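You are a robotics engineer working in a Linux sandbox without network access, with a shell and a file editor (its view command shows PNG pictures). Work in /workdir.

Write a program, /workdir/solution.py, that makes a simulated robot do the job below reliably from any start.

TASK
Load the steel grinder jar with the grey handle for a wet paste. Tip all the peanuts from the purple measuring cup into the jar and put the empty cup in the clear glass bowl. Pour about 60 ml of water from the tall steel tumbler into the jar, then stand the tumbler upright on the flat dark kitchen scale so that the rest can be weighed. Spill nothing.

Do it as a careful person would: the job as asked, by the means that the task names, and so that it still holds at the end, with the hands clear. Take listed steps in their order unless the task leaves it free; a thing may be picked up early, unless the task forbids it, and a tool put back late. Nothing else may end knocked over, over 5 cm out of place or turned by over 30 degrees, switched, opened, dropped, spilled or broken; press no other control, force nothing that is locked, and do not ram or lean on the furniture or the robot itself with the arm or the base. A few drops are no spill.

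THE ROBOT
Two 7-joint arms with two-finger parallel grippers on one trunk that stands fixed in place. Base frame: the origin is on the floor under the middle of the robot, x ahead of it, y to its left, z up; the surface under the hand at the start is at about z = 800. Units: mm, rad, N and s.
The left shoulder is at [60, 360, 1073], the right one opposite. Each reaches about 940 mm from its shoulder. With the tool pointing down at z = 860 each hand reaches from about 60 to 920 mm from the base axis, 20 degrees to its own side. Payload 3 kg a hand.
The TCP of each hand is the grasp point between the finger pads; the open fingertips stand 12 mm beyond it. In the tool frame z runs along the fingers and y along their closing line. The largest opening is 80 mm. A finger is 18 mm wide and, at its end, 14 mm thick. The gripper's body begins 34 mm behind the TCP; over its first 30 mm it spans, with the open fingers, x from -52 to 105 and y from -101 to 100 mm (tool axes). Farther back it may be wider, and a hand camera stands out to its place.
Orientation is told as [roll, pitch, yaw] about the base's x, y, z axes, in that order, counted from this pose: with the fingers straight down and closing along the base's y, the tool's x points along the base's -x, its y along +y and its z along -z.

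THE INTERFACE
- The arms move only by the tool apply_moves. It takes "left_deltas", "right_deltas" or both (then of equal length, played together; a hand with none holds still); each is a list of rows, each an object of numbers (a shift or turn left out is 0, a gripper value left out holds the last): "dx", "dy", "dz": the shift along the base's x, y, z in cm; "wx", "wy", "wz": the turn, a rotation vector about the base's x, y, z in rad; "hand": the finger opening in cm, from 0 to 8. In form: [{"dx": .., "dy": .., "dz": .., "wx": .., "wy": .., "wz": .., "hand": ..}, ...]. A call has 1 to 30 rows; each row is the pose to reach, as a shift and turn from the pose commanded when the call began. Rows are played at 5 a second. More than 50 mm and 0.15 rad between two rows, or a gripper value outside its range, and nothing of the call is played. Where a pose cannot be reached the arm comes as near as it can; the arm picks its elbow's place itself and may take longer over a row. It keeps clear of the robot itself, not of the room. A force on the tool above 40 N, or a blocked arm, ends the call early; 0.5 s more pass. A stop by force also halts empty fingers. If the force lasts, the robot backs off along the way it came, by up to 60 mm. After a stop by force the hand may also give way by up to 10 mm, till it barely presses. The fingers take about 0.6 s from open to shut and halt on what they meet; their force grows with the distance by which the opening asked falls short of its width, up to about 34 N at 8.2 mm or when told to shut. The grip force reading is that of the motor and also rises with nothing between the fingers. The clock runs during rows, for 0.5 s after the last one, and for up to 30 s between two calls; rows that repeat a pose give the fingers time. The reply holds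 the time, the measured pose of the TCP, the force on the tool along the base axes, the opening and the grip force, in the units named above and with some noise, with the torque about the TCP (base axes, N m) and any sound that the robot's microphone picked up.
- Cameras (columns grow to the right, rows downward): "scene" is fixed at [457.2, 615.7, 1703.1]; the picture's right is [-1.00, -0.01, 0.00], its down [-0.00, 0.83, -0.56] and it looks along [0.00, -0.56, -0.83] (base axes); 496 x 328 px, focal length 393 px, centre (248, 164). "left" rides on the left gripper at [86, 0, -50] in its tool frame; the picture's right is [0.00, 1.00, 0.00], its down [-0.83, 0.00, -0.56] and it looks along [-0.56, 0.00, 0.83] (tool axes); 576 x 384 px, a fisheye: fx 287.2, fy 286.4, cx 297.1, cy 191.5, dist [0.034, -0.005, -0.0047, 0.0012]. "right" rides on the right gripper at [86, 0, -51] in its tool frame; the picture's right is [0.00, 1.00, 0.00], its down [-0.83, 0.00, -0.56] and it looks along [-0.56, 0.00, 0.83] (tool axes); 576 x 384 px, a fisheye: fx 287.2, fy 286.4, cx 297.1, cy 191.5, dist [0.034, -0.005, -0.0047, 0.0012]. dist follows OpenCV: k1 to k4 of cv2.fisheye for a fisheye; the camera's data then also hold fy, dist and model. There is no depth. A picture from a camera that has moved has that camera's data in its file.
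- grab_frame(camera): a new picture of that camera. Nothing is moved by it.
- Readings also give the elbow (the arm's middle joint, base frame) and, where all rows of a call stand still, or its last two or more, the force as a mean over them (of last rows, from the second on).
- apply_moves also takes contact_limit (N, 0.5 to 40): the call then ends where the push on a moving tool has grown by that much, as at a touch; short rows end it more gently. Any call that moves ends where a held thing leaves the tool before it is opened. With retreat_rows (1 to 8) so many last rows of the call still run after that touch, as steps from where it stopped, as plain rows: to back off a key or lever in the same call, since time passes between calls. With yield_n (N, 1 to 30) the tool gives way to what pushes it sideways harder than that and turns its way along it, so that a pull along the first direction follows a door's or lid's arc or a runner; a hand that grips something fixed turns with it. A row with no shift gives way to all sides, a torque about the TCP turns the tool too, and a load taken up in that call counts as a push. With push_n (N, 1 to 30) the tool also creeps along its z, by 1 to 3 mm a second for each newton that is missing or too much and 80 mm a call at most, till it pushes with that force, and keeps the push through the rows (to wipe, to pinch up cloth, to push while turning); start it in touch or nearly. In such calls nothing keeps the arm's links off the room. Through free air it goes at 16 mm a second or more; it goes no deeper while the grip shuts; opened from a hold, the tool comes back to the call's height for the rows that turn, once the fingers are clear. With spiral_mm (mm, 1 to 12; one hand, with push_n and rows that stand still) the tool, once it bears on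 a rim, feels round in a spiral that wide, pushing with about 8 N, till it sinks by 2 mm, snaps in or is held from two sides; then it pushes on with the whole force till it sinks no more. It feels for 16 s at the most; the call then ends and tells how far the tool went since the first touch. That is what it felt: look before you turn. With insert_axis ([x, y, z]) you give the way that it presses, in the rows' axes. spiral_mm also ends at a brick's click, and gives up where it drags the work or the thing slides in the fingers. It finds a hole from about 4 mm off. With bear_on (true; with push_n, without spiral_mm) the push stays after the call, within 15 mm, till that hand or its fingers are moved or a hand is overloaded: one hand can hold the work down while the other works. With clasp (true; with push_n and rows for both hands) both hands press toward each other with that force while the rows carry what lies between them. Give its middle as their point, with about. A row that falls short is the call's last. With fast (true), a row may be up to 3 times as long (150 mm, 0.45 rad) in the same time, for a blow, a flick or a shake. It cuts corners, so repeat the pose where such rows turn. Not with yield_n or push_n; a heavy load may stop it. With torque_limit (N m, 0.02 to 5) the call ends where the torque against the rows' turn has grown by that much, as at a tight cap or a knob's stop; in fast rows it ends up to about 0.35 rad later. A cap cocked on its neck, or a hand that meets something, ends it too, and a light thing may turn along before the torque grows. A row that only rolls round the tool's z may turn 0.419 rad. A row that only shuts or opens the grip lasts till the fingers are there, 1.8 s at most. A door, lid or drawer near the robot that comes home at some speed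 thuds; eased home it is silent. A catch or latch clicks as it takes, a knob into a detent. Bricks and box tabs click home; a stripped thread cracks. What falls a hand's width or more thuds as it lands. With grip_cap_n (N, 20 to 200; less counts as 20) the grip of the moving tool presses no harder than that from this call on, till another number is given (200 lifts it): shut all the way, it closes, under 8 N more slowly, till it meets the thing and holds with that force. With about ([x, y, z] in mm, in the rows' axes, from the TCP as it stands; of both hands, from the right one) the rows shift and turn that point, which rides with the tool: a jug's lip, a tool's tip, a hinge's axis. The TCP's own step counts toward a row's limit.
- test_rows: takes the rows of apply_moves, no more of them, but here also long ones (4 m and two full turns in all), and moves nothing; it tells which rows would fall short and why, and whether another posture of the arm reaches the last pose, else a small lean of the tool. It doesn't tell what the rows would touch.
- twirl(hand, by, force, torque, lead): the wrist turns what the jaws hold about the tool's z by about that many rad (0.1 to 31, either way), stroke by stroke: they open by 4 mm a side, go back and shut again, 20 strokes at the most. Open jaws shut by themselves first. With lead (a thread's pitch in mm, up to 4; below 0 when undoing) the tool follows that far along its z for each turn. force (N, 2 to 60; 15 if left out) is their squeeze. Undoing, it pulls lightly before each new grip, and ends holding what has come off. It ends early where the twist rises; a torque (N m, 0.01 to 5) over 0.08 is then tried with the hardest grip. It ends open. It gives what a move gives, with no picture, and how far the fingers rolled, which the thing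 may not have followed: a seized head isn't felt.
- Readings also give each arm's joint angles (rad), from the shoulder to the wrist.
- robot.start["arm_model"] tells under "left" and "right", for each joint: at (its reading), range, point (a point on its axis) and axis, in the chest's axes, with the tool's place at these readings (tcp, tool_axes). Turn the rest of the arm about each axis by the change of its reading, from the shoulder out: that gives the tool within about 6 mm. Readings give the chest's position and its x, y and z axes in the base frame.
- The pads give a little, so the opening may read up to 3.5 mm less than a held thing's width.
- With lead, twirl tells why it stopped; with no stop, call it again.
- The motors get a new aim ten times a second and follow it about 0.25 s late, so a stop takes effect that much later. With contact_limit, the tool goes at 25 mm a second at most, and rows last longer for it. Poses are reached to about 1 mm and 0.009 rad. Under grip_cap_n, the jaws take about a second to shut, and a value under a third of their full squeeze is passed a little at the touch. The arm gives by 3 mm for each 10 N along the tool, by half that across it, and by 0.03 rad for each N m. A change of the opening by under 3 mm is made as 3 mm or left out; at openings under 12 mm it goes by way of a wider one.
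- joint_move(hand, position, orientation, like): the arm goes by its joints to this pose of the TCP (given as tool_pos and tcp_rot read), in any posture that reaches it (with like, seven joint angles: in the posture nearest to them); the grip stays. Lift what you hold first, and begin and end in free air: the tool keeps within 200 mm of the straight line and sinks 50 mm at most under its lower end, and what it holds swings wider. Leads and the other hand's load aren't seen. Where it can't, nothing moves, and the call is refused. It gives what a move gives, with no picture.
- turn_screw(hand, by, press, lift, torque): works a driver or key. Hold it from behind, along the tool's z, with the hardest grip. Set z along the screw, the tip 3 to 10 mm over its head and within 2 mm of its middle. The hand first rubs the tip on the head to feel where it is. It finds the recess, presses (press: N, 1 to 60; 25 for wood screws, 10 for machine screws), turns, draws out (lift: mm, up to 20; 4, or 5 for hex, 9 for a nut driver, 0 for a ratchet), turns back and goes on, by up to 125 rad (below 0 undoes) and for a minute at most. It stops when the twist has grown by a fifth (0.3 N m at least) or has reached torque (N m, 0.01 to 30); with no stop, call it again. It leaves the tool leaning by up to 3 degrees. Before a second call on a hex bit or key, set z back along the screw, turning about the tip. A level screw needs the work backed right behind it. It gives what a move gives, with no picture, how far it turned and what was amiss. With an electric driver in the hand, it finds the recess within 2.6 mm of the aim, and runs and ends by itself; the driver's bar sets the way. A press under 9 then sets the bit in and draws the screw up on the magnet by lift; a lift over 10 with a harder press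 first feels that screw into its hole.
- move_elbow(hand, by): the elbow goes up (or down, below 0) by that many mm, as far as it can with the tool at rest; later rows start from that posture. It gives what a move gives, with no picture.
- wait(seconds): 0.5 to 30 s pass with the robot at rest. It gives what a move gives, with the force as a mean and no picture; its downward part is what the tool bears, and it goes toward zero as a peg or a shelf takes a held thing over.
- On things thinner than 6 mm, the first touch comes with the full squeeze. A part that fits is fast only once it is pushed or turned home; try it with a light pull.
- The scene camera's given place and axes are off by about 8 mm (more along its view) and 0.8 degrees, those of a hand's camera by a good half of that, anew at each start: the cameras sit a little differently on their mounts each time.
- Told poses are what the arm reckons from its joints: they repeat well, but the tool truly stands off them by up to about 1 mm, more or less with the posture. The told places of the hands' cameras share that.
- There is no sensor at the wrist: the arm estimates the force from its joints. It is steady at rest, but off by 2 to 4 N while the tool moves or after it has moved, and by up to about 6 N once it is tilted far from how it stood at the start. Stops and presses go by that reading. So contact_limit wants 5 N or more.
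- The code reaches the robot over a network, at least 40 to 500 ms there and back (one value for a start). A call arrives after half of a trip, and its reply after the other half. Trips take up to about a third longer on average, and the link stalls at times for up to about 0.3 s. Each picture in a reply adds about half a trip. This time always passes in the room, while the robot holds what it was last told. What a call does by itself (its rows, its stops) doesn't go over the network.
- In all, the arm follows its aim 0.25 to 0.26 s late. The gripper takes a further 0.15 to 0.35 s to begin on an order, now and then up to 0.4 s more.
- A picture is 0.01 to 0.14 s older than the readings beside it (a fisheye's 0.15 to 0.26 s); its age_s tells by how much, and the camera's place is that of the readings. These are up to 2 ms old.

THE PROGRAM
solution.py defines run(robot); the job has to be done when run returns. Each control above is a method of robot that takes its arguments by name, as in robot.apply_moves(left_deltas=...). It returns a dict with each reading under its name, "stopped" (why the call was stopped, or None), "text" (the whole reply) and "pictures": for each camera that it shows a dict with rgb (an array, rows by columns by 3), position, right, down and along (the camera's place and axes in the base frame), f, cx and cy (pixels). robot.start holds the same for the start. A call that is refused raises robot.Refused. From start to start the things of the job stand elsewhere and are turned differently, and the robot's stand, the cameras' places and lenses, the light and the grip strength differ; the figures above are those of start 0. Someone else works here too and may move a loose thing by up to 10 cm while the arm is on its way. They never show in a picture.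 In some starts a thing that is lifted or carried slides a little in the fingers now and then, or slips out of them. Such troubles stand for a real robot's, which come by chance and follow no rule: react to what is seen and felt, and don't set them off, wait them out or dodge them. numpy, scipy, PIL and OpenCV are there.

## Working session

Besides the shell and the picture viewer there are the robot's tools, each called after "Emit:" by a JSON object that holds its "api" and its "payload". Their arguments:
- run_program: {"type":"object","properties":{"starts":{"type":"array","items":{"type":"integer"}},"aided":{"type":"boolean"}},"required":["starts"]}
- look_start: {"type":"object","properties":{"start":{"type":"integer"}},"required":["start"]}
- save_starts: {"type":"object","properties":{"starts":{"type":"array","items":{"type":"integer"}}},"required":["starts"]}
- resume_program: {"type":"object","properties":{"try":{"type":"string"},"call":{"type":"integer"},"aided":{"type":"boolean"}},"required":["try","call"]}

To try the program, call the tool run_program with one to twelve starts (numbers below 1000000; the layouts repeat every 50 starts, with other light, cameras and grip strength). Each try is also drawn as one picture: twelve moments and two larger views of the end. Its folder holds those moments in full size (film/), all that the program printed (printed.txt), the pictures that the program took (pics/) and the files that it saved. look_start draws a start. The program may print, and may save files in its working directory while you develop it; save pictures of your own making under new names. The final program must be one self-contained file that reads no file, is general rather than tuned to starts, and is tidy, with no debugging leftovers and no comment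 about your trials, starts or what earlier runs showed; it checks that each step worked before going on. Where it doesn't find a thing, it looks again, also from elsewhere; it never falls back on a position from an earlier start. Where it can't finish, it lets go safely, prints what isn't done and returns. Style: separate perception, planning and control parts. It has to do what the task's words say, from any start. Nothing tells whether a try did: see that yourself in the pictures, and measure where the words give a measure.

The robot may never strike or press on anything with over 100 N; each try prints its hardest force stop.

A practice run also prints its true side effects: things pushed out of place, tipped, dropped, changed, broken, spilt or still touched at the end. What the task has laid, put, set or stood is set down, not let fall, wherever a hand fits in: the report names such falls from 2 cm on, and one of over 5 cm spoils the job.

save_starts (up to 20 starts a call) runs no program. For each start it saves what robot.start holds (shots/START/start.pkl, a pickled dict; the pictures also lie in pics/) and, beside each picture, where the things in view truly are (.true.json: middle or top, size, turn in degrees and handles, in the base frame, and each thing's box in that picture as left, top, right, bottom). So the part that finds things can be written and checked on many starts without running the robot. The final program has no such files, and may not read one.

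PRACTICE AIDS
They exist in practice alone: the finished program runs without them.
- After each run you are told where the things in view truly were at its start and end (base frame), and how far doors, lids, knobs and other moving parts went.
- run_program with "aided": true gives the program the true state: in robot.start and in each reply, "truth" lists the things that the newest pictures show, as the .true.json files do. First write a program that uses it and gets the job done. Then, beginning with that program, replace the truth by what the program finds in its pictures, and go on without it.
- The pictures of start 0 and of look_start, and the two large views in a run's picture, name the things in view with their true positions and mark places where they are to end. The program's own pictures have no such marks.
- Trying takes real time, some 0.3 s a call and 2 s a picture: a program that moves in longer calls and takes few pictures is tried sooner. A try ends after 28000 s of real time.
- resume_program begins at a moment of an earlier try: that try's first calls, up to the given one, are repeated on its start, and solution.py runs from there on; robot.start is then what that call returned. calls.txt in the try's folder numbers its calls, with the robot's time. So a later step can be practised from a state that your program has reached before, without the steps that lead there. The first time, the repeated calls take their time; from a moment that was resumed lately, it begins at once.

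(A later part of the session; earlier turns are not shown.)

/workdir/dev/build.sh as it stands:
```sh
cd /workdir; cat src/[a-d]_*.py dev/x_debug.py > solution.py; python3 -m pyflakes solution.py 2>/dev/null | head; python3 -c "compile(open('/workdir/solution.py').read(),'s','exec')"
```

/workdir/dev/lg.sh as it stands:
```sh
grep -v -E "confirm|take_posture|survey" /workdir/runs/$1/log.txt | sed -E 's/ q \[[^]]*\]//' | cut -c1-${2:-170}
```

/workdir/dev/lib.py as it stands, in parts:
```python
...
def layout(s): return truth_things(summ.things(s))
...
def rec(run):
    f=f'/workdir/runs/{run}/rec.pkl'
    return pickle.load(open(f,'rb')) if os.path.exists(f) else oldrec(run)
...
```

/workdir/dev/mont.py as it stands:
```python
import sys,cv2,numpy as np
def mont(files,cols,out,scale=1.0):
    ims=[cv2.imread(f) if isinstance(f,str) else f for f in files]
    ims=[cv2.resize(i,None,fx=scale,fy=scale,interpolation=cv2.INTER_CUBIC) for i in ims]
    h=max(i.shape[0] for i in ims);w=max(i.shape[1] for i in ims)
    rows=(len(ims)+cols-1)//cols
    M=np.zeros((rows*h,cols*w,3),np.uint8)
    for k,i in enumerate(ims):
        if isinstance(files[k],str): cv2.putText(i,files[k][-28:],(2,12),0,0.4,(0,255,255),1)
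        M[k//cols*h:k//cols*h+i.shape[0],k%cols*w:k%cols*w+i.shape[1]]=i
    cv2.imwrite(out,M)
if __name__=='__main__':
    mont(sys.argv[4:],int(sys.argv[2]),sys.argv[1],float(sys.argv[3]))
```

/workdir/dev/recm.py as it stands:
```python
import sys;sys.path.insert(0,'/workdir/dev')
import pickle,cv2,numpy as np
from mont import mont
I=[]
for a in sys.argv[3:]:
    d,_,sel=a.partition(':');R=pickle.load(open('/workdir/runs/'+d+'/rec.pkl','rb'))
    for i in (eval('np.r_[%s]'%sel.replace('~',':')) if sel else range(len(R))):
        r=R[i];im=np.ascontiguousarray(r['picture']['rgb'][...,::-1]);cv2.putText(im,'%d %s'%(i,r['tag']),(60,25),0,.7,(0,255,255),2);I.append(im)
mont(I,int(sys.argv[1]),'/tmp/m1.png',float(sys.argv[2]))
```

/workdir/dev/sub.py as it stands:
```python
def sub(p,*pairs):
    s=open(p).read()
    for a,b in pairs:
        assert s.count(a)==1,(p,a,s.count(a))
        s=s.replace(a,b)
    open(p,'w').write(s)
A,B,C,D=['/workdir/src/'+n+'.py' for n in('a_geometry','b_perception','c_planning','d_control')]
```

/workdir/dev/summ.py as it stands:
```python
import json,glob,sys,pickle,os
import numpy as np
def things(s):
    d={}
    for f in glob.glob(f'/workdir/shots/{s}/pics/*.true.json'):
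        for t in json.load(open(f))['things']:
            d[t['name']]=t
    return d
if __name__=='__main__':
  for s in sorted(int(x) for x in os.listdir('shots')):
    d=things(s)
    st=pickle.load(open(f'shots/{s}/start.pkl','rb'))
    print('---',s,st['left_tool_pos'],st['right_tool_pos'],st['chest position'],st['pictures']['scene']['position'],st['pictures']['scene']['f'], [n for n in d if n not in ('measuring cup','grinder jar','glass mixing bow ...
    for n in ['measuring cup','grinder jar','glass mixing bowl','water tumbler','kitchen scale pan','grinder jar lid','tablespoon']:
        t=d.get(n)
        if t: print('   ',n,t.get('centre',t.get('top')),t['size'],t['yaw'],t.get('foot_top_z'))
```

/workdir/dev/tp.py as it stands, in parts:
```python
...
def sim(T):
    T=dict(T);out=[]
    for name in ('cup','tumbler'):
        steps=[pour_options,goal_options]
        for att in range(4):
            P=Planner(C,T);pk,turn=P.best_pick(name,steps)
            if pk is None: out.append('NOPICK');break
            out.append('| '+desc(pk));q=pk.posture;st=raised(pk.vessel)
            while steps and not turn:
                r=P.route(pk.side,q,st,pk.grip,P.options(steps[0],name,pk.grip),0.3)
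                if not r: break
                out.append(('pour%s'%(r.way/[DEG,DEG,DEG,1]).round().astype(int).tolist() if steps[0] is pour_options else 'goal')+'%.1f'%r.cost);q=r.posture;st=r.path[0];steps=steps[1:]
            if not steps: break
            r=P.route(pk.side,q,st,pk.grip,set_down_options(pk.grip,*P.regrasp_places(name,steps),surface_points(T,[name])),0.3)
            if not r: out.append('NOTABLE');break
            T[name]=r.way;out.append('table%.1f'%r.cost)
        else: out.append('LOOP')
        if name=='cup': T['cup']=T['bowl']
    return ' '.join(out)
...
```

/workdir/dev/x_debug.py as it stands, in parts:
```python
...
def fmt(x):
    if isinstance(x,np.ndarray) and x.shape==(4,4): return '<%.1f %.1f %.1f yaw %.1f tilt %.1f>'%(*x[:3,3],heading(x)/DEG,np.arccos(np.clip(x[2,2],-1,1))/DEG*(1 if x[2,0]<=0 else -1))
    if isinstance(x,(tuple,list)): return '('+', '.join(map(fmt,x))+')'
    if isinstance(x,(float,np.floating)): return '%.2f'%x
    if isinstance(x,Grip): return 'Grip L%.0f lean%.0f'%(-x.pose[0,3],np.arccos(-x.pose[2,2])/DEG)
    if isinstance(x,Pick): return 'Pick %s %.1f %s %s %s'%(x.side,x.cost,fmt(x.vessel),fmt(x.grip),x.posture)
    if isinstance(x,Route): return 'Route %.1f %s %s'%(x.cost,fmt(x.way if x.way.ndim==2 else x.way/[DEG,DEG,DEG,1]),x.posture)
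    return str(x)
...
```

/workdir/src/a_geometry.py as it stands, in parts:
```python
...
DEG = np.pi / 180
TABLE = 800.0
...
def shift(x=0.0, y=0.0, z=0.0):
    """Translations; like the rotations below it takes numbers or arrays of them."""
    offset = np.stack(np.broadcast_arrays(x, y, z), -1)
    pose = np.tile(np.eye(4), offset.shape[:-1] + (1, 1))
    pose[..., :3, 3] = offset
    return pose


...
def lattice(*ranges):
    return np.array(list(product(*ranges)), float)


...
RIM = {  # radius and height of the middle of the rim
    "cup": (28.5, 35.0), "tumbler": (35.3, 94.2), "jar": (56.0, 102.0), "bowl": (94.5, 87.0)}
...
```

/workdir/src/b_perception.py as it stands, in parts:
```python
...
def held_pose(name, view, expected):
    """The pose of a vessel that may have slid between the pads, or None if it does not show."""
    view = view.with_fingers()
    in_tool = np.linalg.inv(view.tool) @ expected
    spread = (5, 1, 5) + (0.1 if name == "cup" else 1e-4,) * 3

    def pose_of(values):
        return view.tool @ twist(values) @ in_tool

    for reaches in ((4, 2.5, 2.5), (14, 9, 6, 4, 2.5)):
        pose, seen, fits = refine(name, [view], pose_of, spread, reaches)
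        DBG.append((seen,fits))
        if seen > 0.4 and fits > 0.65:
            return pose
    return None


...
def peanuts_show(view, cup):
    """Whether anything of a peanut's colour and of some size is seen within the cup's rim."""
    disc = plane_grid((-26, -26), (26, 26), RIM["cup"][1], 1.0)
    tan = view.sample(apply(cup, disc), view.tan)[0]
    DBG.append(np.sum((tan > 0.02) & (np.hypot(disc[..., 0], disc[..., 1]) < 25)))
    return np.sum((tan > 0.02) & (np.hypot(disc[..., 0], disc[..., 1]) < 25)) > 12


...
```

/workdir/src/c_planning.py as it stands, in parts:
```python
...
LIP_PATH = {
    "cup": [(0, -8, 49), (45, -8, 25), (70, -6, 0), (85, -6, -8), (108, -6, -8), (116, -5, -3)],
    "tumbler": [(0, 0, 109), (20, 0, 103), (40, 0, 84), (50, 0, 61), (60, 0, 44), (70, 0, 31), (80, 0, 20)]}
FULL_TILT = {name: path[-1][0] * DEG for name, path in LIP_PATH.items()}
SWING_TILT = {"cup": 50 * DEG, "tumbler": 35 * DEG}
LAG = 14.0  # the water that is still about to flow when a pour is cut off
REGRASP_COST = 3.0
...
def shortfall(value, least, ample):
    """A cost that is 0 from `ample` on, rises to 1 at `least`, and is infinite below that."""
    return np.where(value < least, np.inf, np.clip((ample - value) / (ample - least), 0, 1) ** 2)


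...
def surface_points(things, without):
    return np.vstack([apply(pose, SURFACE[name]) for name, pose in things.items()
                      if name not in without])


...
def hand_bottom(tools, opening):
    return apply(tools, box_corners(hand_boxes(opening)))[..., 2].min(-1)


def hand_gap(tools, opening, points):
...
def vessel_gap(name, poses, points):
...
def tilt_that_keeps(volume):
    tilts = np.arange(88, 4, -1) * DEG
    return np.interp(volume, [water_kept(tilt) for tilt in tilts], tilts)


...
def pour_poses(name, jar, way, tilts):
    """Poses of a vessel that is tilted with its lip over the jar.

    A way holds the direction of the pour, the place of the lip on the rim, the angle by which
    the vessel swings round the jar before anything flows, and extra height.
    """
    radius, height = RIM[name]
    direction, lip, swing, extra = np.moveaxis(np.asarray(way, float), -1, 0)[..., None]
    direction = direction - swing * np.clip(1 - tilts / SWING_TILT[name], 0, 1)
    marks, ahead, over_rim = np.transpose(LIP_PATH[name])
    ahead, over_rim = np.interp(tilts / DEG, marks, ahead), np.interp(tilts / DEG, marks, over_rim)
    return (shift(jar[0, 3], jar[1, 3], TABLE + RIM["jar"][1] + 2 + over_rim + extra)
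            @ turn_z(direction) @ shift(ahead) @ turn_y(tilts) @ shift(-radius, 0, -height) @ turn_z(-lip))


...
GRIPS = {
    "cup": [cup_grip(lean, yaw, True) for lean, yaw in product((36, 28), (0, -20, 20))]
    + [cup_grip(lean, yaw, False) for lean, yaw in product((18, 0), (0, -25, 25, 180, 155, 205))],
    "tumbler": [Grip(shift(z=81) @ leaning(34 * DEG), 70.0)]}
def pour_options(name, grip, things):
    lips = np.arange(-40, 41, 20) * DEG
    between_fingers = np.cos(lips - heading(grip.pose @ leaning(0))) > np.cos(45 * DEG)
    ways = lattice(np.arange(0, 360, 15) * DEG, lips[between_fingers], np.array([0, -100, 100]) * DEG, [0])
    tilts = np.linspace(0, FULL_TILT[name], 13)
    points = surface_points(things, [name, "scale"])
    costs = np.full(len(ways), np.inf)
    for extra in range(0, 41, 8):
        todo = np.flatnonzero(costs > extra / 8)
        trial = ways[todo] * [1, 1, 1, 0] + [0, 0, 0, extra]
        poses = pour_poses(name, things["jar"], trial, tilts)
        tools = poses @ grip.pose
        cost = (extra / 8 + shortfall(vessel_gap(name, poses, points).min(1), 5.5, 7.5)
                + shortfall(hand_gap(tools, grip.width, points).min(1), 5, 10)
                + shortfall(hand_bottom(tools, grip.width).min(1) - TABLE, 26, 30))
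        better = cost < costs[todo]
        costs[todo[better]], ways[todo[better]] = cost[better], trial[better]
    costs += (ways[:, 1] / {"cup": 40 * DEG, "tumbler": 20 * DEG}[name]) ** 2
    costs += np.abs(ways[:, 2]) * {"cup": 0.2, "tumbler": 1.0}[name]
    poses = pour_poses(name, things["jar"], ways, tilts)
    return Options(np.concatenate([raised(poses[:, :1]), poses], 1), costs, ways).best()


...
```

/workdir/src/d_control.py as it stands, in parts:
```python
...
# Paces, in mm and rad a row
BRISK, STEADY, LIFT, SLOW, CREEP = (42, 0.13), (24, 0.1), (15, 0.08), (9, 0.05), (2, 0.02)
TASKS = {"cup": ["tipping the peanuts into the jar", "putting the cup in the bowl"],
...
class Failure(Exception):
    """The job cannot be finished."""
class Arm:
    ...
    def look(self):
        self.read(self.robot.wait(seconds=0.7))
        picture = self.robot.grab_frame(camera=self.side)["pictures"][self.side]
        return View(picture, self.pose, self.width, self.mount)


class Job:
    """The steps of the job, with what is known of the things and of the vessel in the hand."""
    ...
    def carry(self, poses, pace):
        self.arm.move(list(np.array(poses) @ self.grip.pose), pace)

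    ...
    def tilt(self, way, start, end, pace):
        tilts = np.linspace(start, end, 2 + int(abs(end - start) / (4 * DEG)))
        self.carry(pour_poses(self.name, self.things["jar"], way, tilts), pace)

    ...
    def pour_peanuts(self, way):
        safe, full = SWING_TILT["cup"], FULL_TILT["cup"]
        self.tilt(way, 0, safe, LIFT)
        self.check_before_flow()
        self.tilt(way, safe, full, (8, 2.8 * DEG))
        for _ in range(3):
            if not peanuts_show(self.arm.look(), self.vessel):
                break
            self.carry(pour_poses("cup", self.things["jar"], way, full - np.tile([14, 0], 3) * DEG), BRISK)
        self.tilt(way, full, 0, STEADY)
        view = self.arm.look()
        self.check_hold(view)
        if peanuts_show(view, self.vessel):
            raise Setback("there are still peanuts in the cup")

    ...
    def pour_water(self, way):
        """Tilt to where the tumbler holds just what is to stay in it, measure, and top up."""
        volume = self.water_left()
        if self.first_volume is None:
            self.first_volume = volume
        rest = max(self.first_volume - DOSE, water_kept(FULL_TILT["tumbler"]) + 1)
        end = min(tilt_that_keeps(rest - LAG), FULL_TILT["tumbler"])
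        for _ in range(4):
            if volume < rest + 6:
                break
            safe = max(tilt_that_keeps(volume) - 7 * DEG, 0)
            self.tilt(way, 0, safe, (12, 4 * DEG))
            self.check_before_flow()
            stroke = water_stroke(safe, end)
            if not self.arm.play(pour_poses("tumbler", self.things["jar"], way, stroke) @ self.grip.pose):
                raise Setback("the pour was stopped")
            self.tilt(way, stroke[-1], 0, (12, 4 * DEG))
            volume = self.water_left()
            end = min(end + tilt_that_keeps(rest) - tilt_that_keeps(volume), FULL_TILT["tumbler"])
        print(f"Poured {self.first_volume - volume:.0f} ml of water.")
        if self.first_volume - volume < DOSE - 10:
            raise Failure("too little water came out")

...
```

```bash
cd /workdir && sh dev/lg.sh 019_start0 170 | head -120
```

```text
  15.4 calibrate [] [ 0.47 -2.64  7.63  0.    0.01 -0.  ] () 
  34.8 calibrate [] [ 3.23  4.09 -9.33 -0.    0.01 -0.  ] () 
  34.8 locate ['jar'] <699.0 181.9 800.0 yaw -90.0 tilt 0.0> ((jar, locate, 0.88)) 
  34.8 locate ['tumbler'] <550.5 -81.2 800.0 yaw -0.0 tilt 0.0> ((tumbler, locate, 0.79)) 
  34.8 locate ['bowl'] <374.3 -326.5 800.0 yaw 0.0 tilt 0.0> ((bowl, locate, 0.81)) 
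  34.8 locate ['cup'] <333.5 -57.6 800.0 yaw 168.7 tilt 0.0> ((cup, locate, 0.67)) 
  34.8 locate ['scale'] <404.0 300.0 800.0 yaw -0.0 tilt 0.0> ((scale, locate, 0.84)) 
  59.5 best_pick ['cup'] (Pick left 2.6 <333.5 -57.6 800.0 yaw 168.7 tilt 0.0> Grip L-0 lean36 [0.8  0.26 0.05 1.97 0.36 1.44 0.51], False) () 
  83.5 PIC 6 ['take_stock', 'pick_up'] ([368.0, -65.0, 817.0], -12.0, 0)
  85.6   pick_up l [332.3, -57.4, 890.6] w 79.9 F [0.3, -0.9, 3.1] 
  86.9 PIC 7 ['aim_anew', 'pick_up'] ([368.0, -65.0, 817.0], -12.0, 0)
  88.5   pick_up l [333.3, -57.6, 875.5] w 79.9 F [-1.0, 0.0, 2.7] 
  91.4   feel<pick_up l [332.6, -57.5, 833.0] w 79.9 F [-0.2, -0.3, 2.7] 
  93.5   set_opening<pick_up l [332.6, -57.5, 833.1] w 56.7 F [-0.2, -0.1, 2.7] 
  96.5   pick_up l [332.5, -57.1, 973.0] w 56.7 F [-0.2, -1.0, -0.6] 
  96.5 route ['left'] Route 1.3 [120.   0. 100.   0.] [ 0.36  0.25 -0.04  2.13 -1.    0.43 -1.61] () 
 105.6    l [665.6, 168.8, 972.9] w 56.7 F [-1.2, 1.7, 1.7] 
 106.9 PIC 8 ['take_stock'] ([631.0, 157.0, 957.0], -161.0, 0)
 106.9 held_pose ['cup'] <663.7 168.3 939.7 yaw 24.2 tilt 0.4> ((0.50, 0.87)) rel <-2.0 -0.2 -0.2 yaw 4.2 tilt 0.7>
 113.3   tilt<pour_peanuts l [712.9, 157.8, 943.9] w 56.7 F [-0.5, -0.3, 0.7] 
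 114.6 PIC 9 ['check_before_flow', 'pour_peanuts'] ([728.0, 125.0, 961.0], -68.0, 49)
 114.6 held_pose ['cup'] <725.6 135.5 921.3 yaw 116.6 tilt 49.9> ((0.52, 0.87)) rel <2.1 0.4 -0.8 yaw -5.0 tilt 0.0>
 121.0   tilt<pour_peanuts l [696.5, 187.0, 927.6] w 56.7 F [-0.5, 1.8, 1.1] 
 122.3 PIC 10 ['pour_peanuts'] ([696.0, 187.0, 967.0], 119.0, 115)
 122.3 peanuts_show [] False (0) 
 126.8   tilt<pour_peanuts l [705.0, 151.3, 949.4] w 56.7 F [0.5, 0.7, 0.8] 
 131.0   tilt<pour_peanuts l [664.9, 168.4, 951.9] w 56.7 F [0.7, 1.3, 1.6] 
 132.3 PIC 11 ['pour_peanuts'] ([631.0, 155.0, 936.0], -160.0, 1)
 132.3 held_pose ['cup'] <664.2 167.4 919.0 yaw 24.8 tilt 0.2> ((0.50, 0.89)) rel <-1.5 -0.8 1.0 yaw 4.7 tilt 0.2>
 132.3 peanuts_show [] False (0) 
 133.7    l [664.8, 168.4, 973.0] w 56.7 F [1.6, -0.2, -0.3] 
 133.7 route ['left'] Route 1.0 <386.8 -299.4 820.7 yaw -26.4 tilt 26.7> [ 0.82  0.53  0.35  1.75 -1.08  0.57 -1.74] () 
 139.6    l [388.1, -300.0, 972.7] w 56.7 F [-1.2, 2.3, 0.1] 
 140.9 PIC 12 ['take_stock', 'put_away'] ([357.0, -282.0, 957.0], 149.0, 1)
 140.9 held_pose ['cup'] <386.8 -300.4 939.8 yaw -25.7 tilt -0.2> ((0.50, 0.87)) rel <-0.1 -0.6 -0.2 yaw 0.8 tilt -0.1>
 143.8   set_down<put_away l [397.9, -314.2, 895.2] w 56.7 F [1.4, 0.7, 2.8] 
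 145.1 PIC 13 ['set_down', 'put_away'] ([363.0, -294.0, 895.0], 154.0, 26)
 145.1 held_pose ['cup'] <387.4 -303.6 864.9 yaw -25.8 tilt 25.6> ((0.51, 0.85)) rel <0.6 -0.8 -0.5 yaw 0.6 tilt -1.0>
 147.2   set_down<put_away l [397.2, -314.4, 861.9] w 56.7 F [0.3, -0.3, 2.2] 
 149.4   feel<set_down<put_away l [397.8, -314.4, 850.3] w 56.7 F [-0.4, -0.5, 2.2] 
 150.8   set_opening<let_go<set_down<put_away l [397.8, -314.5, 850.3] w 69.7 F [-0.5, -0.7, 2.3] 
 153.2   rise<let_go<set_down<put_away l [398.2, -314.4, 949.8] w 69.7 F [1.1, -1.4, 0.1] 
 154.5 PIC 14 ['put_away'] ([359.0, -316.0, 825.0], 172.0, 4)
 154.5 cup_shows_in [] True () 
 154.5 best_pick ['tumbler'] (Pick left 0.5 <550.5 -81.2 800.0 yaw 45.0 tilt 0.0> Grip L-0 lean34 [ 0.97  0.42 -0.11  1.67 -0.6   1.18 -1.22], False) () 
 163.9 PIC 15 ['take_stock', 'pick_up'] ([550.0, -82.0, 848.0], 16.0, 0)
 165.9   pick_up l [550.4, -81.3, 938.5] w 79.7 F [1.8, 0.6, 3.5] 
 167.2 PIC 16 ['aim_anew', 'pick_up'] ([550.0, -82.0, 848.0], 16.0, 0)
 168.8   pick_up l [549.5, -82.4, 922.3] w 79.7 F [1.1, -0.5, 3.3] 
 171.6   feel<pick_up l [549.8, -82.1, 880.5] w 79.7 F [1.9, -0.8, 4.4] 
 173.6   set_opening<pick_up l [549.7, -82.1, 880.4] w 71.0 F [1.6, -0.6, 4.7] 
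 176.6   pick_up l [550.0, -82.0, 1021.1] w 71.0 F [1.0, -1.1, -1.7] 
 176.6 route ['left'] Route 0.3 [45.  0.  0.  0.] [ 0.64  0.28 -0.23  1.93 -0.68  0.84 -1.49] () 
 181.3    l [674.8, 156.5, 1020.8] w 71.0 F [0.2, -1.2, 0.8] 
 182.6 PIC 17 ['take_stock'] ([675.0, 157.0, 988.0], 16.0, 0)
 182.6 held_pose ['tumbler'] <674.9 157.0 941.3 yaw 44.9 tilt -0.1> ((0.66, 0.93)) rel <0.5 0.0 1.6 yaw -0.0 tilt -0.0>
 184.2 PIC 18 ['water_left', 'pour_water'] ([675.0, 157.0, 988.0], 16.0, 0)
 184.2 measure_water [] (<674.4 156.2 941.3 yaw 45.0 tilt 0.6>, 155.73) ((0.66, 0.91), 0.92, (0.66, 0.91), 0.92) 
 188.9   tilt<pour_water l [675.2, 158.8, 985.4] w 71.0 F [-0.2, -0.8, -1.1] 
 190.2 PIC 19 ['check_before_flow', 'pour_water'] ([658.0, 141.0, 963.0], 5.0, 47)
 190.2 held_pose ['tumbler'] <633.7 117.6 931.2 yaw 44.6 tilt 47.8> ((0.68, 0.91)) rel <0.9 -0.2 -0.3 yaw -0.0 tilt -0.0>
 196.1   pour_water l [675.4, 159.2, 984.1] w 71.0 F [1.3, 0.1, -1.8] 
 199.7   tilt<pour_water l [674.8, 158.6, 997.3] w 71.0 F [0.6, -0.7, 1.3] 
 201.0 PIC 20 ['water_left', 'pour_water'] ([675.0, 158.0, 965.0], 16.0, 1)
 201.0 measure_water [] (<675.2 158.0 918.3 yaw 45.0 tilt 0.1>, 94.95) ((0.66, 0.95), 0.92, (0.66, 0.95), 0.92) 
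 202.7    l [674.8, 158.3, 1018.2] w 71.0 F [2.1, 0.0, -0.7] 
 202.7 route ['left'] Route 0.2 <422.0 300.0 818.0 yaw 90.0 tilt 0.0> [ 0.69 -0.35 -0.26  2.58 -0.66  1.28 -0.8 ] () 
 206.4    l [421.6, 299.7, 1018.3] w 71.0 F [2.8, -1.4, 1.5] 
 207.7 PIC 21 ['take_stock', 'put_away'] ([421.0, 301.0, 985.0], 60.0, 1)
 207.7 held_pose ['tumbler'] <421.1 300.4 938.5 yaw 89.6 tilt 0.4> ((0.67, 0.96)) rel <0.3 0.4 -0.7 yaw 0.0 tilt 0.0>
 209.7   set_down<put_away l [421.4, 300.1, 941.2] w 71.0 F [2.4, 0.3, 0.9] 
 211.0 PIC 22 ['set_down', 'put_away'] ([421.0, 301.0, 909.0], 60.0, 1)
 211.0 held_pose ['tumbler'] <420.7 300.6 861.9 yaw 89.6 tilt 0.4> ((0.66, 0.96)) rel <-0.1 0.3 -0.6 yaw 0.0 tilt 0.0>
 213.0   set_down<put_away l [421.3, 299.8, 908.0] w 71.0 F [1.1, 0.2, 0.2] 
 215.3   feel<set_down<put_away l [421.9, 299.1, 898.8] w 71.0 F [1.0, 1.3, 0.9] stopped in row 8 (left hand): the force on the tool changed by as much as was asked; the 
 216.7   set_opening<let_go<set_down<put_away l [421.9, 299.1, 898.8] w 79.9 F [0.6, 1.3, 1.4] 
 219.1   rise<let_go<set_down<put_away l [421.8, 299.6, 999.1] w 79.9 F [0.9, 0.7, 0.7] 
 220.4 PIC 23 ['put_away'] ([421.0, 301.0, 866.0], 60.0, 0)
 220.4 held_pose ['tumbler'] <420.9 301.0 818.8 yaw 90.0 tilt 0.0> ((1.00, 0.98)) rel <1.0 1.1 0.8 yaw 0.0 tilt 0.0>
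 230.8   inspect<finish l [650.1, 270.9, 1100.3] w 79.9 F [-1.2, -0.7, 3.0] 
 234.4   inspect<finish l [649.4, 30.9, 1100.0] w 79.9 F [1.7, 0.7, 0.0] 
 237.9   inspect<finish l [649.4, -169.4, 1100.5] w 79.9 F [0.8, 1.5, 0.2] 
 243.2   inspect<finish l [328.8, 300.4, 999.9] w 79.9 F [0.2, -0.6, 1.4] 
 248.8 real 427.2267475128174
```

```bash
cd /workdir && python3 dev/recm.py 2 1.0 019_start0:8,9,10,11
```

```text
(no output)
```

View /tmp/m1.png

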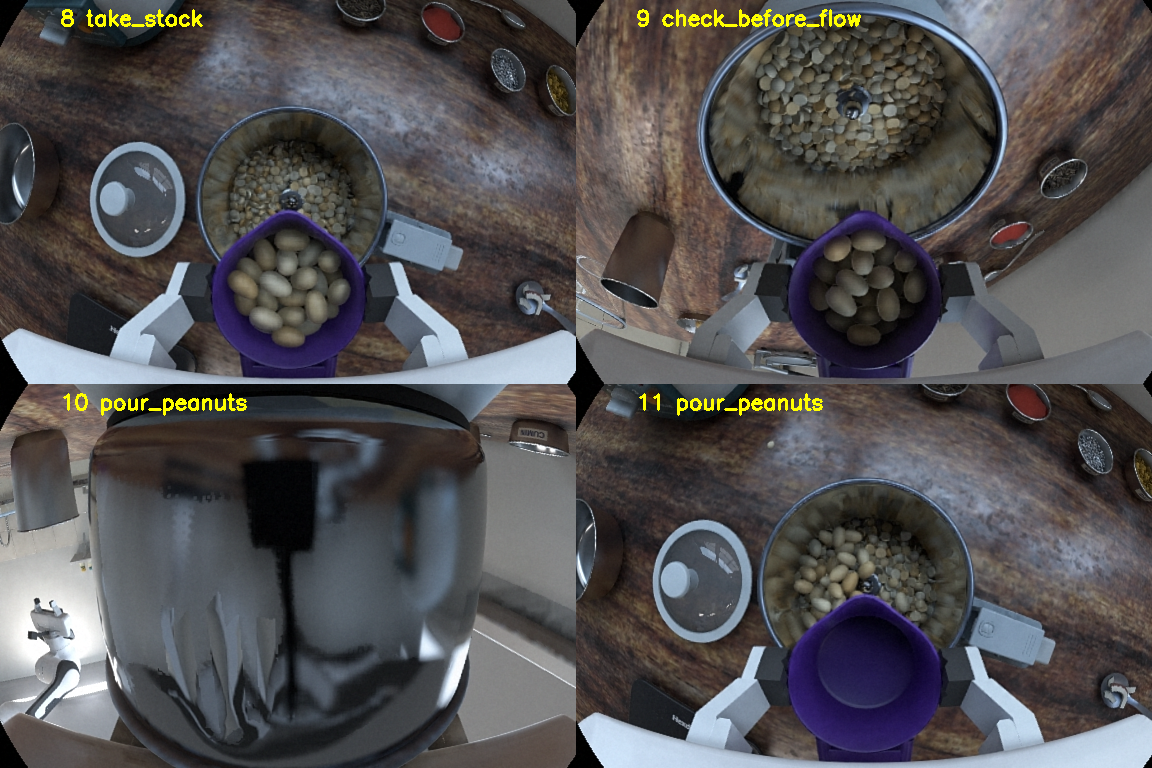

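```bash
cd /workdir && python3 -c "
import pickle
R=pickle.load(open('runs/019_start0/rec.pkl','rb'))
for k,v in R[-1]['truth'].items(): print({a:b for a,b in v.items() if a not in('box','boxes')})
" | cut -c1-260; ls runs/019_start0/film; cat dev/lib.py | head -60
```

```text
{'name': 'measuring cup', 'centre': [359.0, -316.0, 825.0], 'size': [129.0, 58.0, 35.0], 'yaw': 172.0, 'tilt': 4, 'foot_top_z': [804.0, 847.0]}
{'name': 'grinder jar', 'centre': [699.0, 158.0, 856.0], 'size': [177.0, 131.0, 112.0], 'yaw': 90.0, 'tilt': 0, 'foot_top_z': [800.0, 912.0], 'handles': [[700.0, 78.0, 855.0]]}
{'name': 'glass mixing bowl', 'centre': [373.0, -328.0, 844.0], 'size': [193.0, 193.0, 89.0], 'yaw': 163.0, 'tilt': 0, 'foot_top_z': [800.0, 889.0]}
{'name': 'water tumbler', 'centre': [421.0, 301.0, 866.0], 'size': [72.0, 72.0, 95.0], 'yaw': 60.0, 'tilt': 0, 'foot_top_z': [818.0, 913.0]}
{'name': 'kitchen scale pan', 'top': [428.0, 300.0, 818.0], 'size': [146.0, 140.0], 'yaw': -90.0}
{'name': 'coconut slice', 'centre': [679.0, -139.0, 811.0], 'size': [43.0, 24.0, 5.0], 'yaw': -102.0, 'tilt': 6, 'foot_top_z': [805.0, 816.0]}
{'name': 'tablespoon', 'centre': [671.0, -195.0, 809.0], 'size': [190.0, 40.0, 18.0], 'yaw': -101.0, 'tilt': 0, 'foot_top_z': [800.0, 818.0]}
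{'name': 'lid latch', 'centre': [699.0, 85.0, 904.0], 'handles': [[699.0, 69.0, 903.0]], 'moves': 'slides', 'axis': [-0.01, 1.0, 0.0], 'now': 0.0, 'shut_open': [0.0, 9.0]}
{'name': 'dough ball', 'centre': [605.0, -460.0, 816.0], 'corners': [[618.0, -460.0, 813.0], [608.0, -447.0, 815.0], [591.0, -458.0, 816.0], [602.0, -474.0, 818.0]], 'top_z': 828.0}
{'name': 'chana dal bowl', 'centre': [950.0, -100.0, 813.0], 'size': [68.0, 68.0, 27.0], 'yaw': -90.0, 'tilt': 0, 'foot_top_z': [800.0, 827.0]}
{'name': 'salt bowl', 'centre': [928.0, -5.0, 811.0], 'size': [54.0, 54.0, 21.0], 'yaw': -90.0, 'tilt': 0, 'foot_top_z': [800.0, 821.0]}
{'name': 'small steel plate', 'centre': [625.0, -500.0, 809.0], 'size': [170.0, 166.0, 19.0], 'yaw': -90.0, 'tilt': 0, 'foot_top_z': [800.0, 819.0]}
{'name': 'jar spindle', 'centre': [699.0, 181.0, 831.0], 'moves': 'turns', 'axis': [0.0, 0.0, 1.0], 'pivot': [699.0, 181.0, 800.0], 'now': -0.1, 'shut_open': [0.0, 360.0]}
{'name': 'kitchen scale tare button', 'centre': [324.0, 245.0, 819.0], 'handles': [[324.0, 245.0, 821.0]], 'moves': 'slides', 'axis': [0.0, 0.0, -1.0], 'now': -0.0, 'shut_open': [0.0, 2.0]}
{'name': 'grinder jar lid', 'centre': [645.0, 335.0, 823.0], 'size': [119.0, 119.0, 47.0], 'yaw': -90.0, 'tilt': 0, 'foot_top_z': [800.0, 847.0], 'handles': [[645.0, 335.0, 838.0]]}
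{'name': 'pulse button', 'centre': [790.0, 431.0, 874.0], 'handles': [[786.0, 431.0, 874.0]], 'moves': 'slides', 'axis': [1.0, 0.0, 0.0], 'now': -0.0, 'shut_open': [0.0, 4.0]}
{'name': 'kitchen scale', 'centre': [410.0, 300.0, 809.0], 'size': [170.0, 220.0, 18.0], 'yaw': -90.0, 'tilt': 0, 'foot_top_z': [800.0, 818.0]}
{'name': 'cumin bowl', 'centre': [925.0, 185.0, 811.0], 'size': [54.0, 54.0, 21.0], 'yaw': -90.0, 'tilt': 0, 'foot_top_z': [800.0, 821.0]}
{'name': 'chilli powder bowl', 'centre': [945.0, 90.0, 811.0], 'size': [54.0, 54.0, 21.0], 'yaw': -90.0, 'tilt': 0, 'foot_top_z': [800.0, 821.0]}
{'name': 'steel bowl', 'centre': [615.0, 500.0, 828.0], 'size': [116.0, 116.0, 55.0], 'yaw': -90.0, 'tilt': 0, 'foot_top_z': [800.0, 855.0]}
{'name': 'speed dial', 'centre': [785.0, 485.0, 868.0], 'handles': [[778.0, 485.0, 868.0]], 'moves': 'turns', 'axis': [1.0, 0.0, 0.0], 'pivot': [792.0, 485.0, 868.0], 'now': 0.0, 'shut_open': [0.0, 135.0]}
{'name': 'mixer grinder', 'centre': [888.0, 470.0, 876.0], 'size': [188.0, 192.0, 152.0], 'yaw': -90.0, 'tilt': 0, 'foot_top_z': [800.0, 952.0]}
00_0s.png
01_21s.png
02_34s.png
03_57s.png
04_84s.png
05_106s.png
06_121s.png
07_147s.png
08_167s.png
09_200s.png
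10_222s.png
11_249s.png
import sys,pickle,time,glob,json,os
sys.path.insert(0,'/workdir/dev')
os.environ['OMP_NUM_THREADS']='1';os.environ['OPENBLAS_NUM_THREADS']='1'
for f in sorted(glob.glob('/workdir/src/[a-d]_*.py')): exec(compile(open(f).read(),f,'exec'))
np.set_printoptions(precision=2,suppress=True,linewidth=200)
import summ
from mont import mont
def truth_things(d):
    T={}
    if 'measuring cup' in d: t=d['measuring cup'];T['cup']=standing(*t['centre'][:2],(t['yaw']+180)*DEG)@shift(35.7)
    if 'grinder jar' in d: t=d['grinder jar'];T['jar']=standing(*t['centre'][:2],(t['yaw']+180)*DEG)@shift(-23)
    if 'glass mixing bowl' in d: T['bowl']=standing(*d['glass mixing bowl']['centre'][:2])
    if 'water tumbler' in d: T['tumbler']=standing(*d['water tumbler']['centre'][:2])
    if 'kitchen scale pan' in d: t=d['kitchen scale pan'];T['scale']=standing(*t['top'][:2],(t['yaw']+90)*DEG)@shift(-18)
    return T
def layout(s): return truth_things(summ.things(s))
def mkchains(s=0):
    st=pickle.load(open(f'/workdir/shots/{s}/start.pkl','rb'))
    return {k:Chain(v,shift(0,0,1073)) for k,v in st['arm_model'].items()}
def oldrec(run):
    "snaps.pkl of the early runs as records"
    out=[];TR={}
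    for t,c,r in pickle.load(open(f'/workdir/runs/{run}/snaps.pkl','rb')):
        if c=='scene': continue
        p=r['pictures'][c];TR.update({x['name']:x for x in r['truth']})
        st=pickle.load(open('/workdir/shots/0/start.pkl','rb'))
        def cp(p): return twist(np.r_[p['position'],Rotation.from_matrix(np.transpose([p[k] for k in('right','down','along')])).as_rotvec()])
        tool0=twist(np.r_[st[c+'_tool_pos'],Rotation.from_euler('xyz',st[c+'_tcp_rot']).as_rotvec()])@TOOL_DOWN
        w=80 if t in('s','pre','at') else (70.5 if '007' in run else 35)
        out.append(dict(tag=t,side=c,picture=p,tool=cp(p)@np.linalg.inv(cp(st['pictures'][c]))@tool0,width=w,truth=dict(TR)))
    return out
def rec(run):
    f=f'/workdir/runs/{run}/rec.pkl'
    return pickle.load(open(f,'rb')) if os.path.exists(f) else oldrec(run)
def mkview(r,m=np.zeros(6)): return View(r['picture'],r['tool'],r['width'],m)
def mounts(run,R,redo=False):
    f=f'/tmp/mount_{run}.pkl'
    if redo or not os.path.exists(f):
        M={}
        for side in('left','right'):
            V=[mkview(r) for r in R if r['side']==side and (r['tag']=='s' or ('start0' in run and run<'009' and r['tag'] in('pre',)))][:4]
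            if V: M[side]=calibrate(V,np.zeros(6))
        pickle.dump(M,open(f,'wb'))
    return pickle.load(open(f,'rb'))
```

```bash
cd /workdir && cp -r src /tmp/src_019 && cd dev && cat > e1.py <<'EOF'
from sub import *
sub(B,("fits > 0.65:\n            return pose","fits > 0.55:\n            return pose"))
sub(C,
('''    "cup": [(0, -8, 49), (45, -8, 25), (70, -6, 0), (85, -6, -8), (108, -6, -8), (116, -5, -3)],''',
 '''    "cup": [(0, 0, 49), (31, 6, 35), (62, 10, -24), (72, 6, -24), (124, 4, -24)],'''),
('''FULL_TILT = {name: path[-1][0] * DEG for name, path in LIP_PATH.items()}
''','''FULL_TILT = {name: path[-1][0] * DEG for name, path in LIP_PATH.items()}
STAGES = np.linspace(0, 1, 13)  # the shares of the full tilt at which a pour is planned
'''),
('''    the vessel swings round the jar before anything flows, and extra height.
    """
    radius, height = RIM[name]
    direction, lip, swing, extra = np.moveaxis(np.asarray(way, float), -1, 0)[..., None]
''','''    the vessel swings round the jar before anything flows, and extra height for each stage.
    """
    radius, height = RIM[name]
    direction, lip, swing = np.moveaxis(way[..., :3], -1, 0)[..., None]
    extra = way[..., 3:] @ [np.interp(tilts / FULL_TILT[name], STAGES, unit) for unit in np.eye(len(STAGES))]
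'''),
('''    ways = lattice(np.arange(0, 360, 15) * DEG, lips[between_fingers], np.array([0, -100, 100]) * DEG, [0])
    tilts = np.linspace(0, FULL_TILT[name], 13)
    points = surface_points(things, [name, "scale"])
    costs = np.full(len(ways), np.inf)
    for extra in range(0, 41, 8):
        todo = np.flatnonzero(costs > extra / 8)
        trial = ways[todo] * [1, 1, 1, 0] + [0, 0, 0, extra]
        poses = pour_poses(name, things["jar"], trial, tilts)
        tools = poses @ grip.pose
        cost = (extra / 8 + shortfall(vessel_gap(name, poses, points).min(1), 5.5, 7.5)
                + shortfall(hand_gap(tools, grip.width, points).min(1), 5, 10)
                + shortfall(hand_bottom(tools, grip.width).min(1) - TABLE, 26, 30))
        better = cost < costs[todo]
        costs[todo[better]], ways[todo[better]] = cost[better], trial[better]
''','''    ways = lattice(np.arange(0, 360, 15) * DEG, lips[between_fingers], np.array([0, -100, 100]) * DEG,
                   *[[0]] * len(STAGES))
    tilts = STAGES * FULL_TILT[name]
    points = surface_points(things, [name, "scale"])

    def gap(poses):
        tools = poses @ grip.pose
        return np.min([vessel_gap(name, poses, points) + 1, hand_gap(tools, grip.width, points),
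                       hand_bottom(tools, grip.width) - TABLE - 20], 0)

    lowest, extra = pour_poses(name, things["jar"], ways, tilts), ways[:, 3:]
    tight = np.ones(extra.shape, bool)
    while tight.any() and extra.max() < 50:
        tight[tight] = gap(shift(z=extra[tight]) @ lowest[tight]) < 7.5
        extra[tight] += 2.5
    between = pour_poses(name, things["jar"], ways, (tilts[1:] + tilts[:-1]) / 2)
    costs = np.where(tight.any(1), np.inf, extra[:, STAGES > 0.45].mean(1) / 6 + shortfall(gap(between).min(1), 5, 7))
'''))
EOF
python3 e1.py && cat > t30.py <<'EOF'
from lib import *
T=layout(0)
for g in GRIPS['cup'][:6]+GRIPS['tumbler']:
    t0=time.time();o=pour_options('cup' if g.width<60 else 'tumbler',g,T)
    print(len(o.costs),'%.1fs'%(time.time()-t0))
    seen=set()
    for c,w in zip(o.costs,o.ways):
        if round(w[1],2) in seen: continue
        seen.add(round(w[1],2));print('  %.1f'%c,w[:3]/DEG,w[3:])
EOF
python3 t30.py
```

```text
153 6.6s
  1.8 [30.  0.  0.] [ 0.   0.   0.   0.   0.   0.   2.5  2.5  5.   7.5 10.  17.5 30. ]
  4.6 [ 75. -20.   0.] [ 0.   0.   0.   0.   0.   0.  20.  20.  22.5 25.  27.5 30.  37.5]
  4.6 [75. 20.  0.] [ 0.   0.   0.   0.   0.   0.  20.  20.  22.5 25.  27.5 30.  37.5]
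153 4.7s
  2.0 [ 45. -20.   0.] [ 0.   0.   0.   0.   0.   0.   2.5  2.5  5.   7.5 10.  17.5 30. ]
  4.3 [90.  0.  0.] [ 0.   0.   0.   0.   0.   0.  20.  20.  22.5 25.  27.5 30.  37.5]
  5.3 [ 30. -40.   0.] [ 0.   0.   0.   0.   0.   0.  20.  20.  22.5 25.  27.5 30.  37.5]
153 4.8s
  2.0 [45. 20.  0.] [ 0.   0.   0.   0.   0.   0.   2.5  2.5  5.   7.5 10.  17.5 30. ]
  4.3 [165.   0.   0.] [ 0.   0.   0.   0.   0.   0.  20.  20.  22.5 25.  27.5 30.  37.5]
  5.3 [150.  40.   0.] [ 0.   0.   0.   0.   0.   0.  20.  20.  22.5 25.  27.5 30.  37.5]
6 6.8s
  3.5 [210.   0.   0.] [ 0.   0.   0.   0.   0.   0.   7.5 10.  15.  17.5 22.5 30.  45. ]
6 5.8s
  3.8 [210. -20.   0.] [ 0.   0.   0.   0.   0.   0.   7.5 10.  15.  17.5 22.5 30.  45. ]
6 5.1s
  3.8 [210.  20.   0.] [ 0.   0.   0.   0.   0.   0.   7.5 10.  15.  17.5 22.5 30.  45. ]
360 1.6s
  0.0 [30.  0.  0.] [0. 0. 0. 0. 0. 0. 0. 0. 0. 0. 0. 0. 0.]
  1.0 [210. -20.   0.] [0. 0. 0. 0. 0. 0. 0. 0. 0. 0. 0. 0. 0.]
  1.0 [195.  20.   0.] [0. 0. 0. 0. 0. 0. 0. 0. 0. 0. 0. 0. 0.]
  4.0 [ 60. -40.   0.] [0. 0. 0. 0. 0. 0. 0. 0. 0. 0. 0. 0. 0.]
  4.0 [30. 40.  0.] [0. 0. 0. 0. 0. 0. 0. 0. 0. 0. 0. 0. 0.]
```

```bash
cd /workdir/dev && cat > e2.py <<'EOF'
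from sub import *
sub(C,
('''(62, 10, -24), (72, 6, -24), (124, 4, -24)],''','''(62, 10, -21), (72, 6, -21), (103, 4, -14), (114, 4, -6), (124, 4, 6)],'''),
("extra.max() < 50:","extra.max() < 35:"))
sub(D,
('''        self.tilt(way, safe, full, (8, 2.8 * DEG))
        for _ in range(3):
            if not peanuts_show(self.arm.look(), self.vessel):
                break
            self.carry(pour_poses("cup", self.things["jar"], way, full - np.tile([14, 0], 3) * DEG), BRISK)
''','''        self.tilt(way, safe, full, TRICKLE)
        self.carry(pour_poses("cup", self.things["jar"], way, full - np.tile([7, 0], 2) * DEG), BRISK)
'''),
('''BRISK, STEADY, LIFT, SLOW, CREEP = (42, 0.13), (24, 0.1), (15, 0.08), (9, 0.05), (2, 0.02)''',
'''BRISK, STEADY, LIFT, SLOW = (42, 0.13), (24, 0.1), (15, 0.08), (9, 0.05)
TRICKLE, CREEP = (5, 0.025), (2, 0.02)'''),
('''            end = min(end + tilt_that_keeps(rest) - tilt_that_keeps(volume), FULL_TILT["tumbler"])''',
'''            end = min(end + tilt_that_keeps(rest) - tilt_that_keeps(volume - LAG / 2), FULL_TILT["tumbler"])'''))
sub('/workdir/dev/x_debug.py',("x.way/[DEG,DEG,DEG,1]","np.r_[x.way[:3]/DEG,x.way[9:].mean()]"))
sub('/workdir/dev/tp.py',("(r.way/[DEG,DEG,DEG,1])","np.r_[r.way[:3]/DEG,r.way[9:].mean()]"))
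EOF
python3 e2.py && cat > y_cuponly.py <<'EOF'
_pick=Job.pick_up
def pick_up(self):
    if self.name=='tumbler': raise Failure('cup only')
    _pick(self)
Job.pick_up=pick_up
EOF
(python3 tp.py 0 10 > /tmp/a.txt & python3 tp.py 10 20 > /tmp/b.txt; wait); cat /tmp/a.txt /tmp/b.txt
```

```text
0 | l lean36 yaw-0 c2.5 pour[105, 0, 0, 0]1.0 goal1.0 | l lean34 yaw-0 c0.4 pour[60, 0, 0, 0]0.2 goal0.2 33s
1 | l lean36 yaw-0 c7.3 pour[195, 20, 100, 19]5.7 goal0.9 | l lean34 yaw-0 c0.5 pour[60, 0, 0, 0]0.3 goal0.2 40s
2 | l lean36 yaw-0 c7.6 pour[105, 0, 100, 6]2.8 goal3.9 | l lean34 yaw-0 c0.6 pour[75, 0, 0, 0]0.4 goal0.2 38s
3 | l lean36 yaw-0 c8.2 pour[120, 0, 100, 5]2.7 table1.9 | r lean28 yaw-0 c1.0 goal0.8 | l lean34 yaw-0 c0.8 pour[255, 0, 0, 0]0.5 goal0.2 40s
4 | l lean36 yaw-0 c6.7 pour[105, 0, 0, 0]1.1 table1.8 | r lean28 yaw-0 c1.2 goal1.0 | l lean34 yaw-0 c0.4 pour[60, 0, 0, 0]0.2 goal0.2 42s
5 | l lean36 yaw-0 c5.6 pour[105, 0, 100, 1]2.4 goal1.0 | l lean34 yaw-0 c2.1 pour[75, 20, 0, 0]1.6 goal0.2 32s
6 | r lean36 yaw-0 c6.5 pour[270, -20, -100, 15]4.7 goal1.2 | l lean34 yaw-0 c5.1 pour[60, 40, 0, 0]4.6 goal0.2 38s
7 | r lean36 yaw-0 c4.4 pour[255, 0, -100, 0]1.3 goal2.1 | l lean34 yaw-0 c1.2 pour[60, 0, 0, 0]0.8 goal0.3 32s
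8 | l lean36 yaw-0 c7.3 pour[105, 0, 100, 0]1.9 table2.0 | r lean28 yaw-0 c1.0 goal0.8 | l lean34 yaw-0 c0.5 pour[60, 0, 0, 0]0.3 goal0.2 42s
9 | l lean36 yaw-0 c5.2 pour[105, 0, 100, 0]1.8 goal1.8 | l lean34 yaw-0 c2.6 pour[60, 20, 0, 0]1.9 goal0.2 32s
10 | r lean0 yaw155 c0.5 table2.6 | l lean36 yaw-0 c2.2 pour[105, 0, 0, 0]0.9 goal0.9 | l lean34 yaw-0 c0.5 pour[60, 0, 0, 0]0.3 goal0.2 65s
11 | r lean18 yaw-0 c0.1 table7.6 | r lean36 yaw-0 c7.4 pour[240, 0, -100, 4]3.7 goal2.1 | r lean34 yaw-0 c1.4 pour[300, -20, 0, 0]1.2 goal0.1 74s
12 | l lean36 yaw-0 c10.4 pour[105, 20, 100, 15]4.9 table2.2 | r lean28 yaw-0 c0.9 goal0.8 | l lean34 yaw-0 c3.5 pour[75, 20, 0, 0]2.3 goal0.4 39s
13 | l lean36 yaw-20 c7.4 pour[120, -20, 100, 5]2.5 goal0.9 | l lean34 yaw-0 c0.6 pour[45, 0, 0, 0]0.3 goal0.2 37s
14 | r lean36 yaw-0 c5.8 pour[255, 0, -100, 5]2.2 goal2.4 | l lean34 yaw-0 c0.6 pour[60, 0, 0, 0]0.3 goal0.2 35s
15 | l lean36 yaw-0 c7.6 pour[105, 0, 100, 4]2.1 table1.8 | r lean28 yaw-0 c1.3 goal1.1 | l lean34 yaw-0 c0.4 pour[60, 0, 0, 0]0.2 goal0.2 45s
16 | l lean36 yaw-0 c3.2 pour[105, 0, 100, 0]1.3 goal1.3 | l lean34 yaw-0 c0.5 pour[60, 0, 0, 0]0.3 goal0.2 35s
17 | l lean36 yaw-0 c4.0 pour[105, 0, 100, 0]1.5 goal1.6 | r lean34 yaw-0 c0.4 pour[300, 0, 0, 0]0.2 goal0.1 17s
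18 | l lean28 yaw20 c6.0 pour[120, 20, 100, 10]4.3 goal0.8 | l lean34 yaw-0 c0.6 pour[75, 0, 0, 0]0.3 goal0.2 36s
19 | l lean36 yaw-0 c3.4 pour[120, 0, 100, 4]2.1 goal0.9 | l lean34 yaw-0 c0.5 pour[75, 0, 0, 0]0.3 goal0.2 34s
```

```bash
cd /workdir && sh dev/build.sh && cat dev/y_cuponly.py >> solution.py
```

```text
(no output)
```

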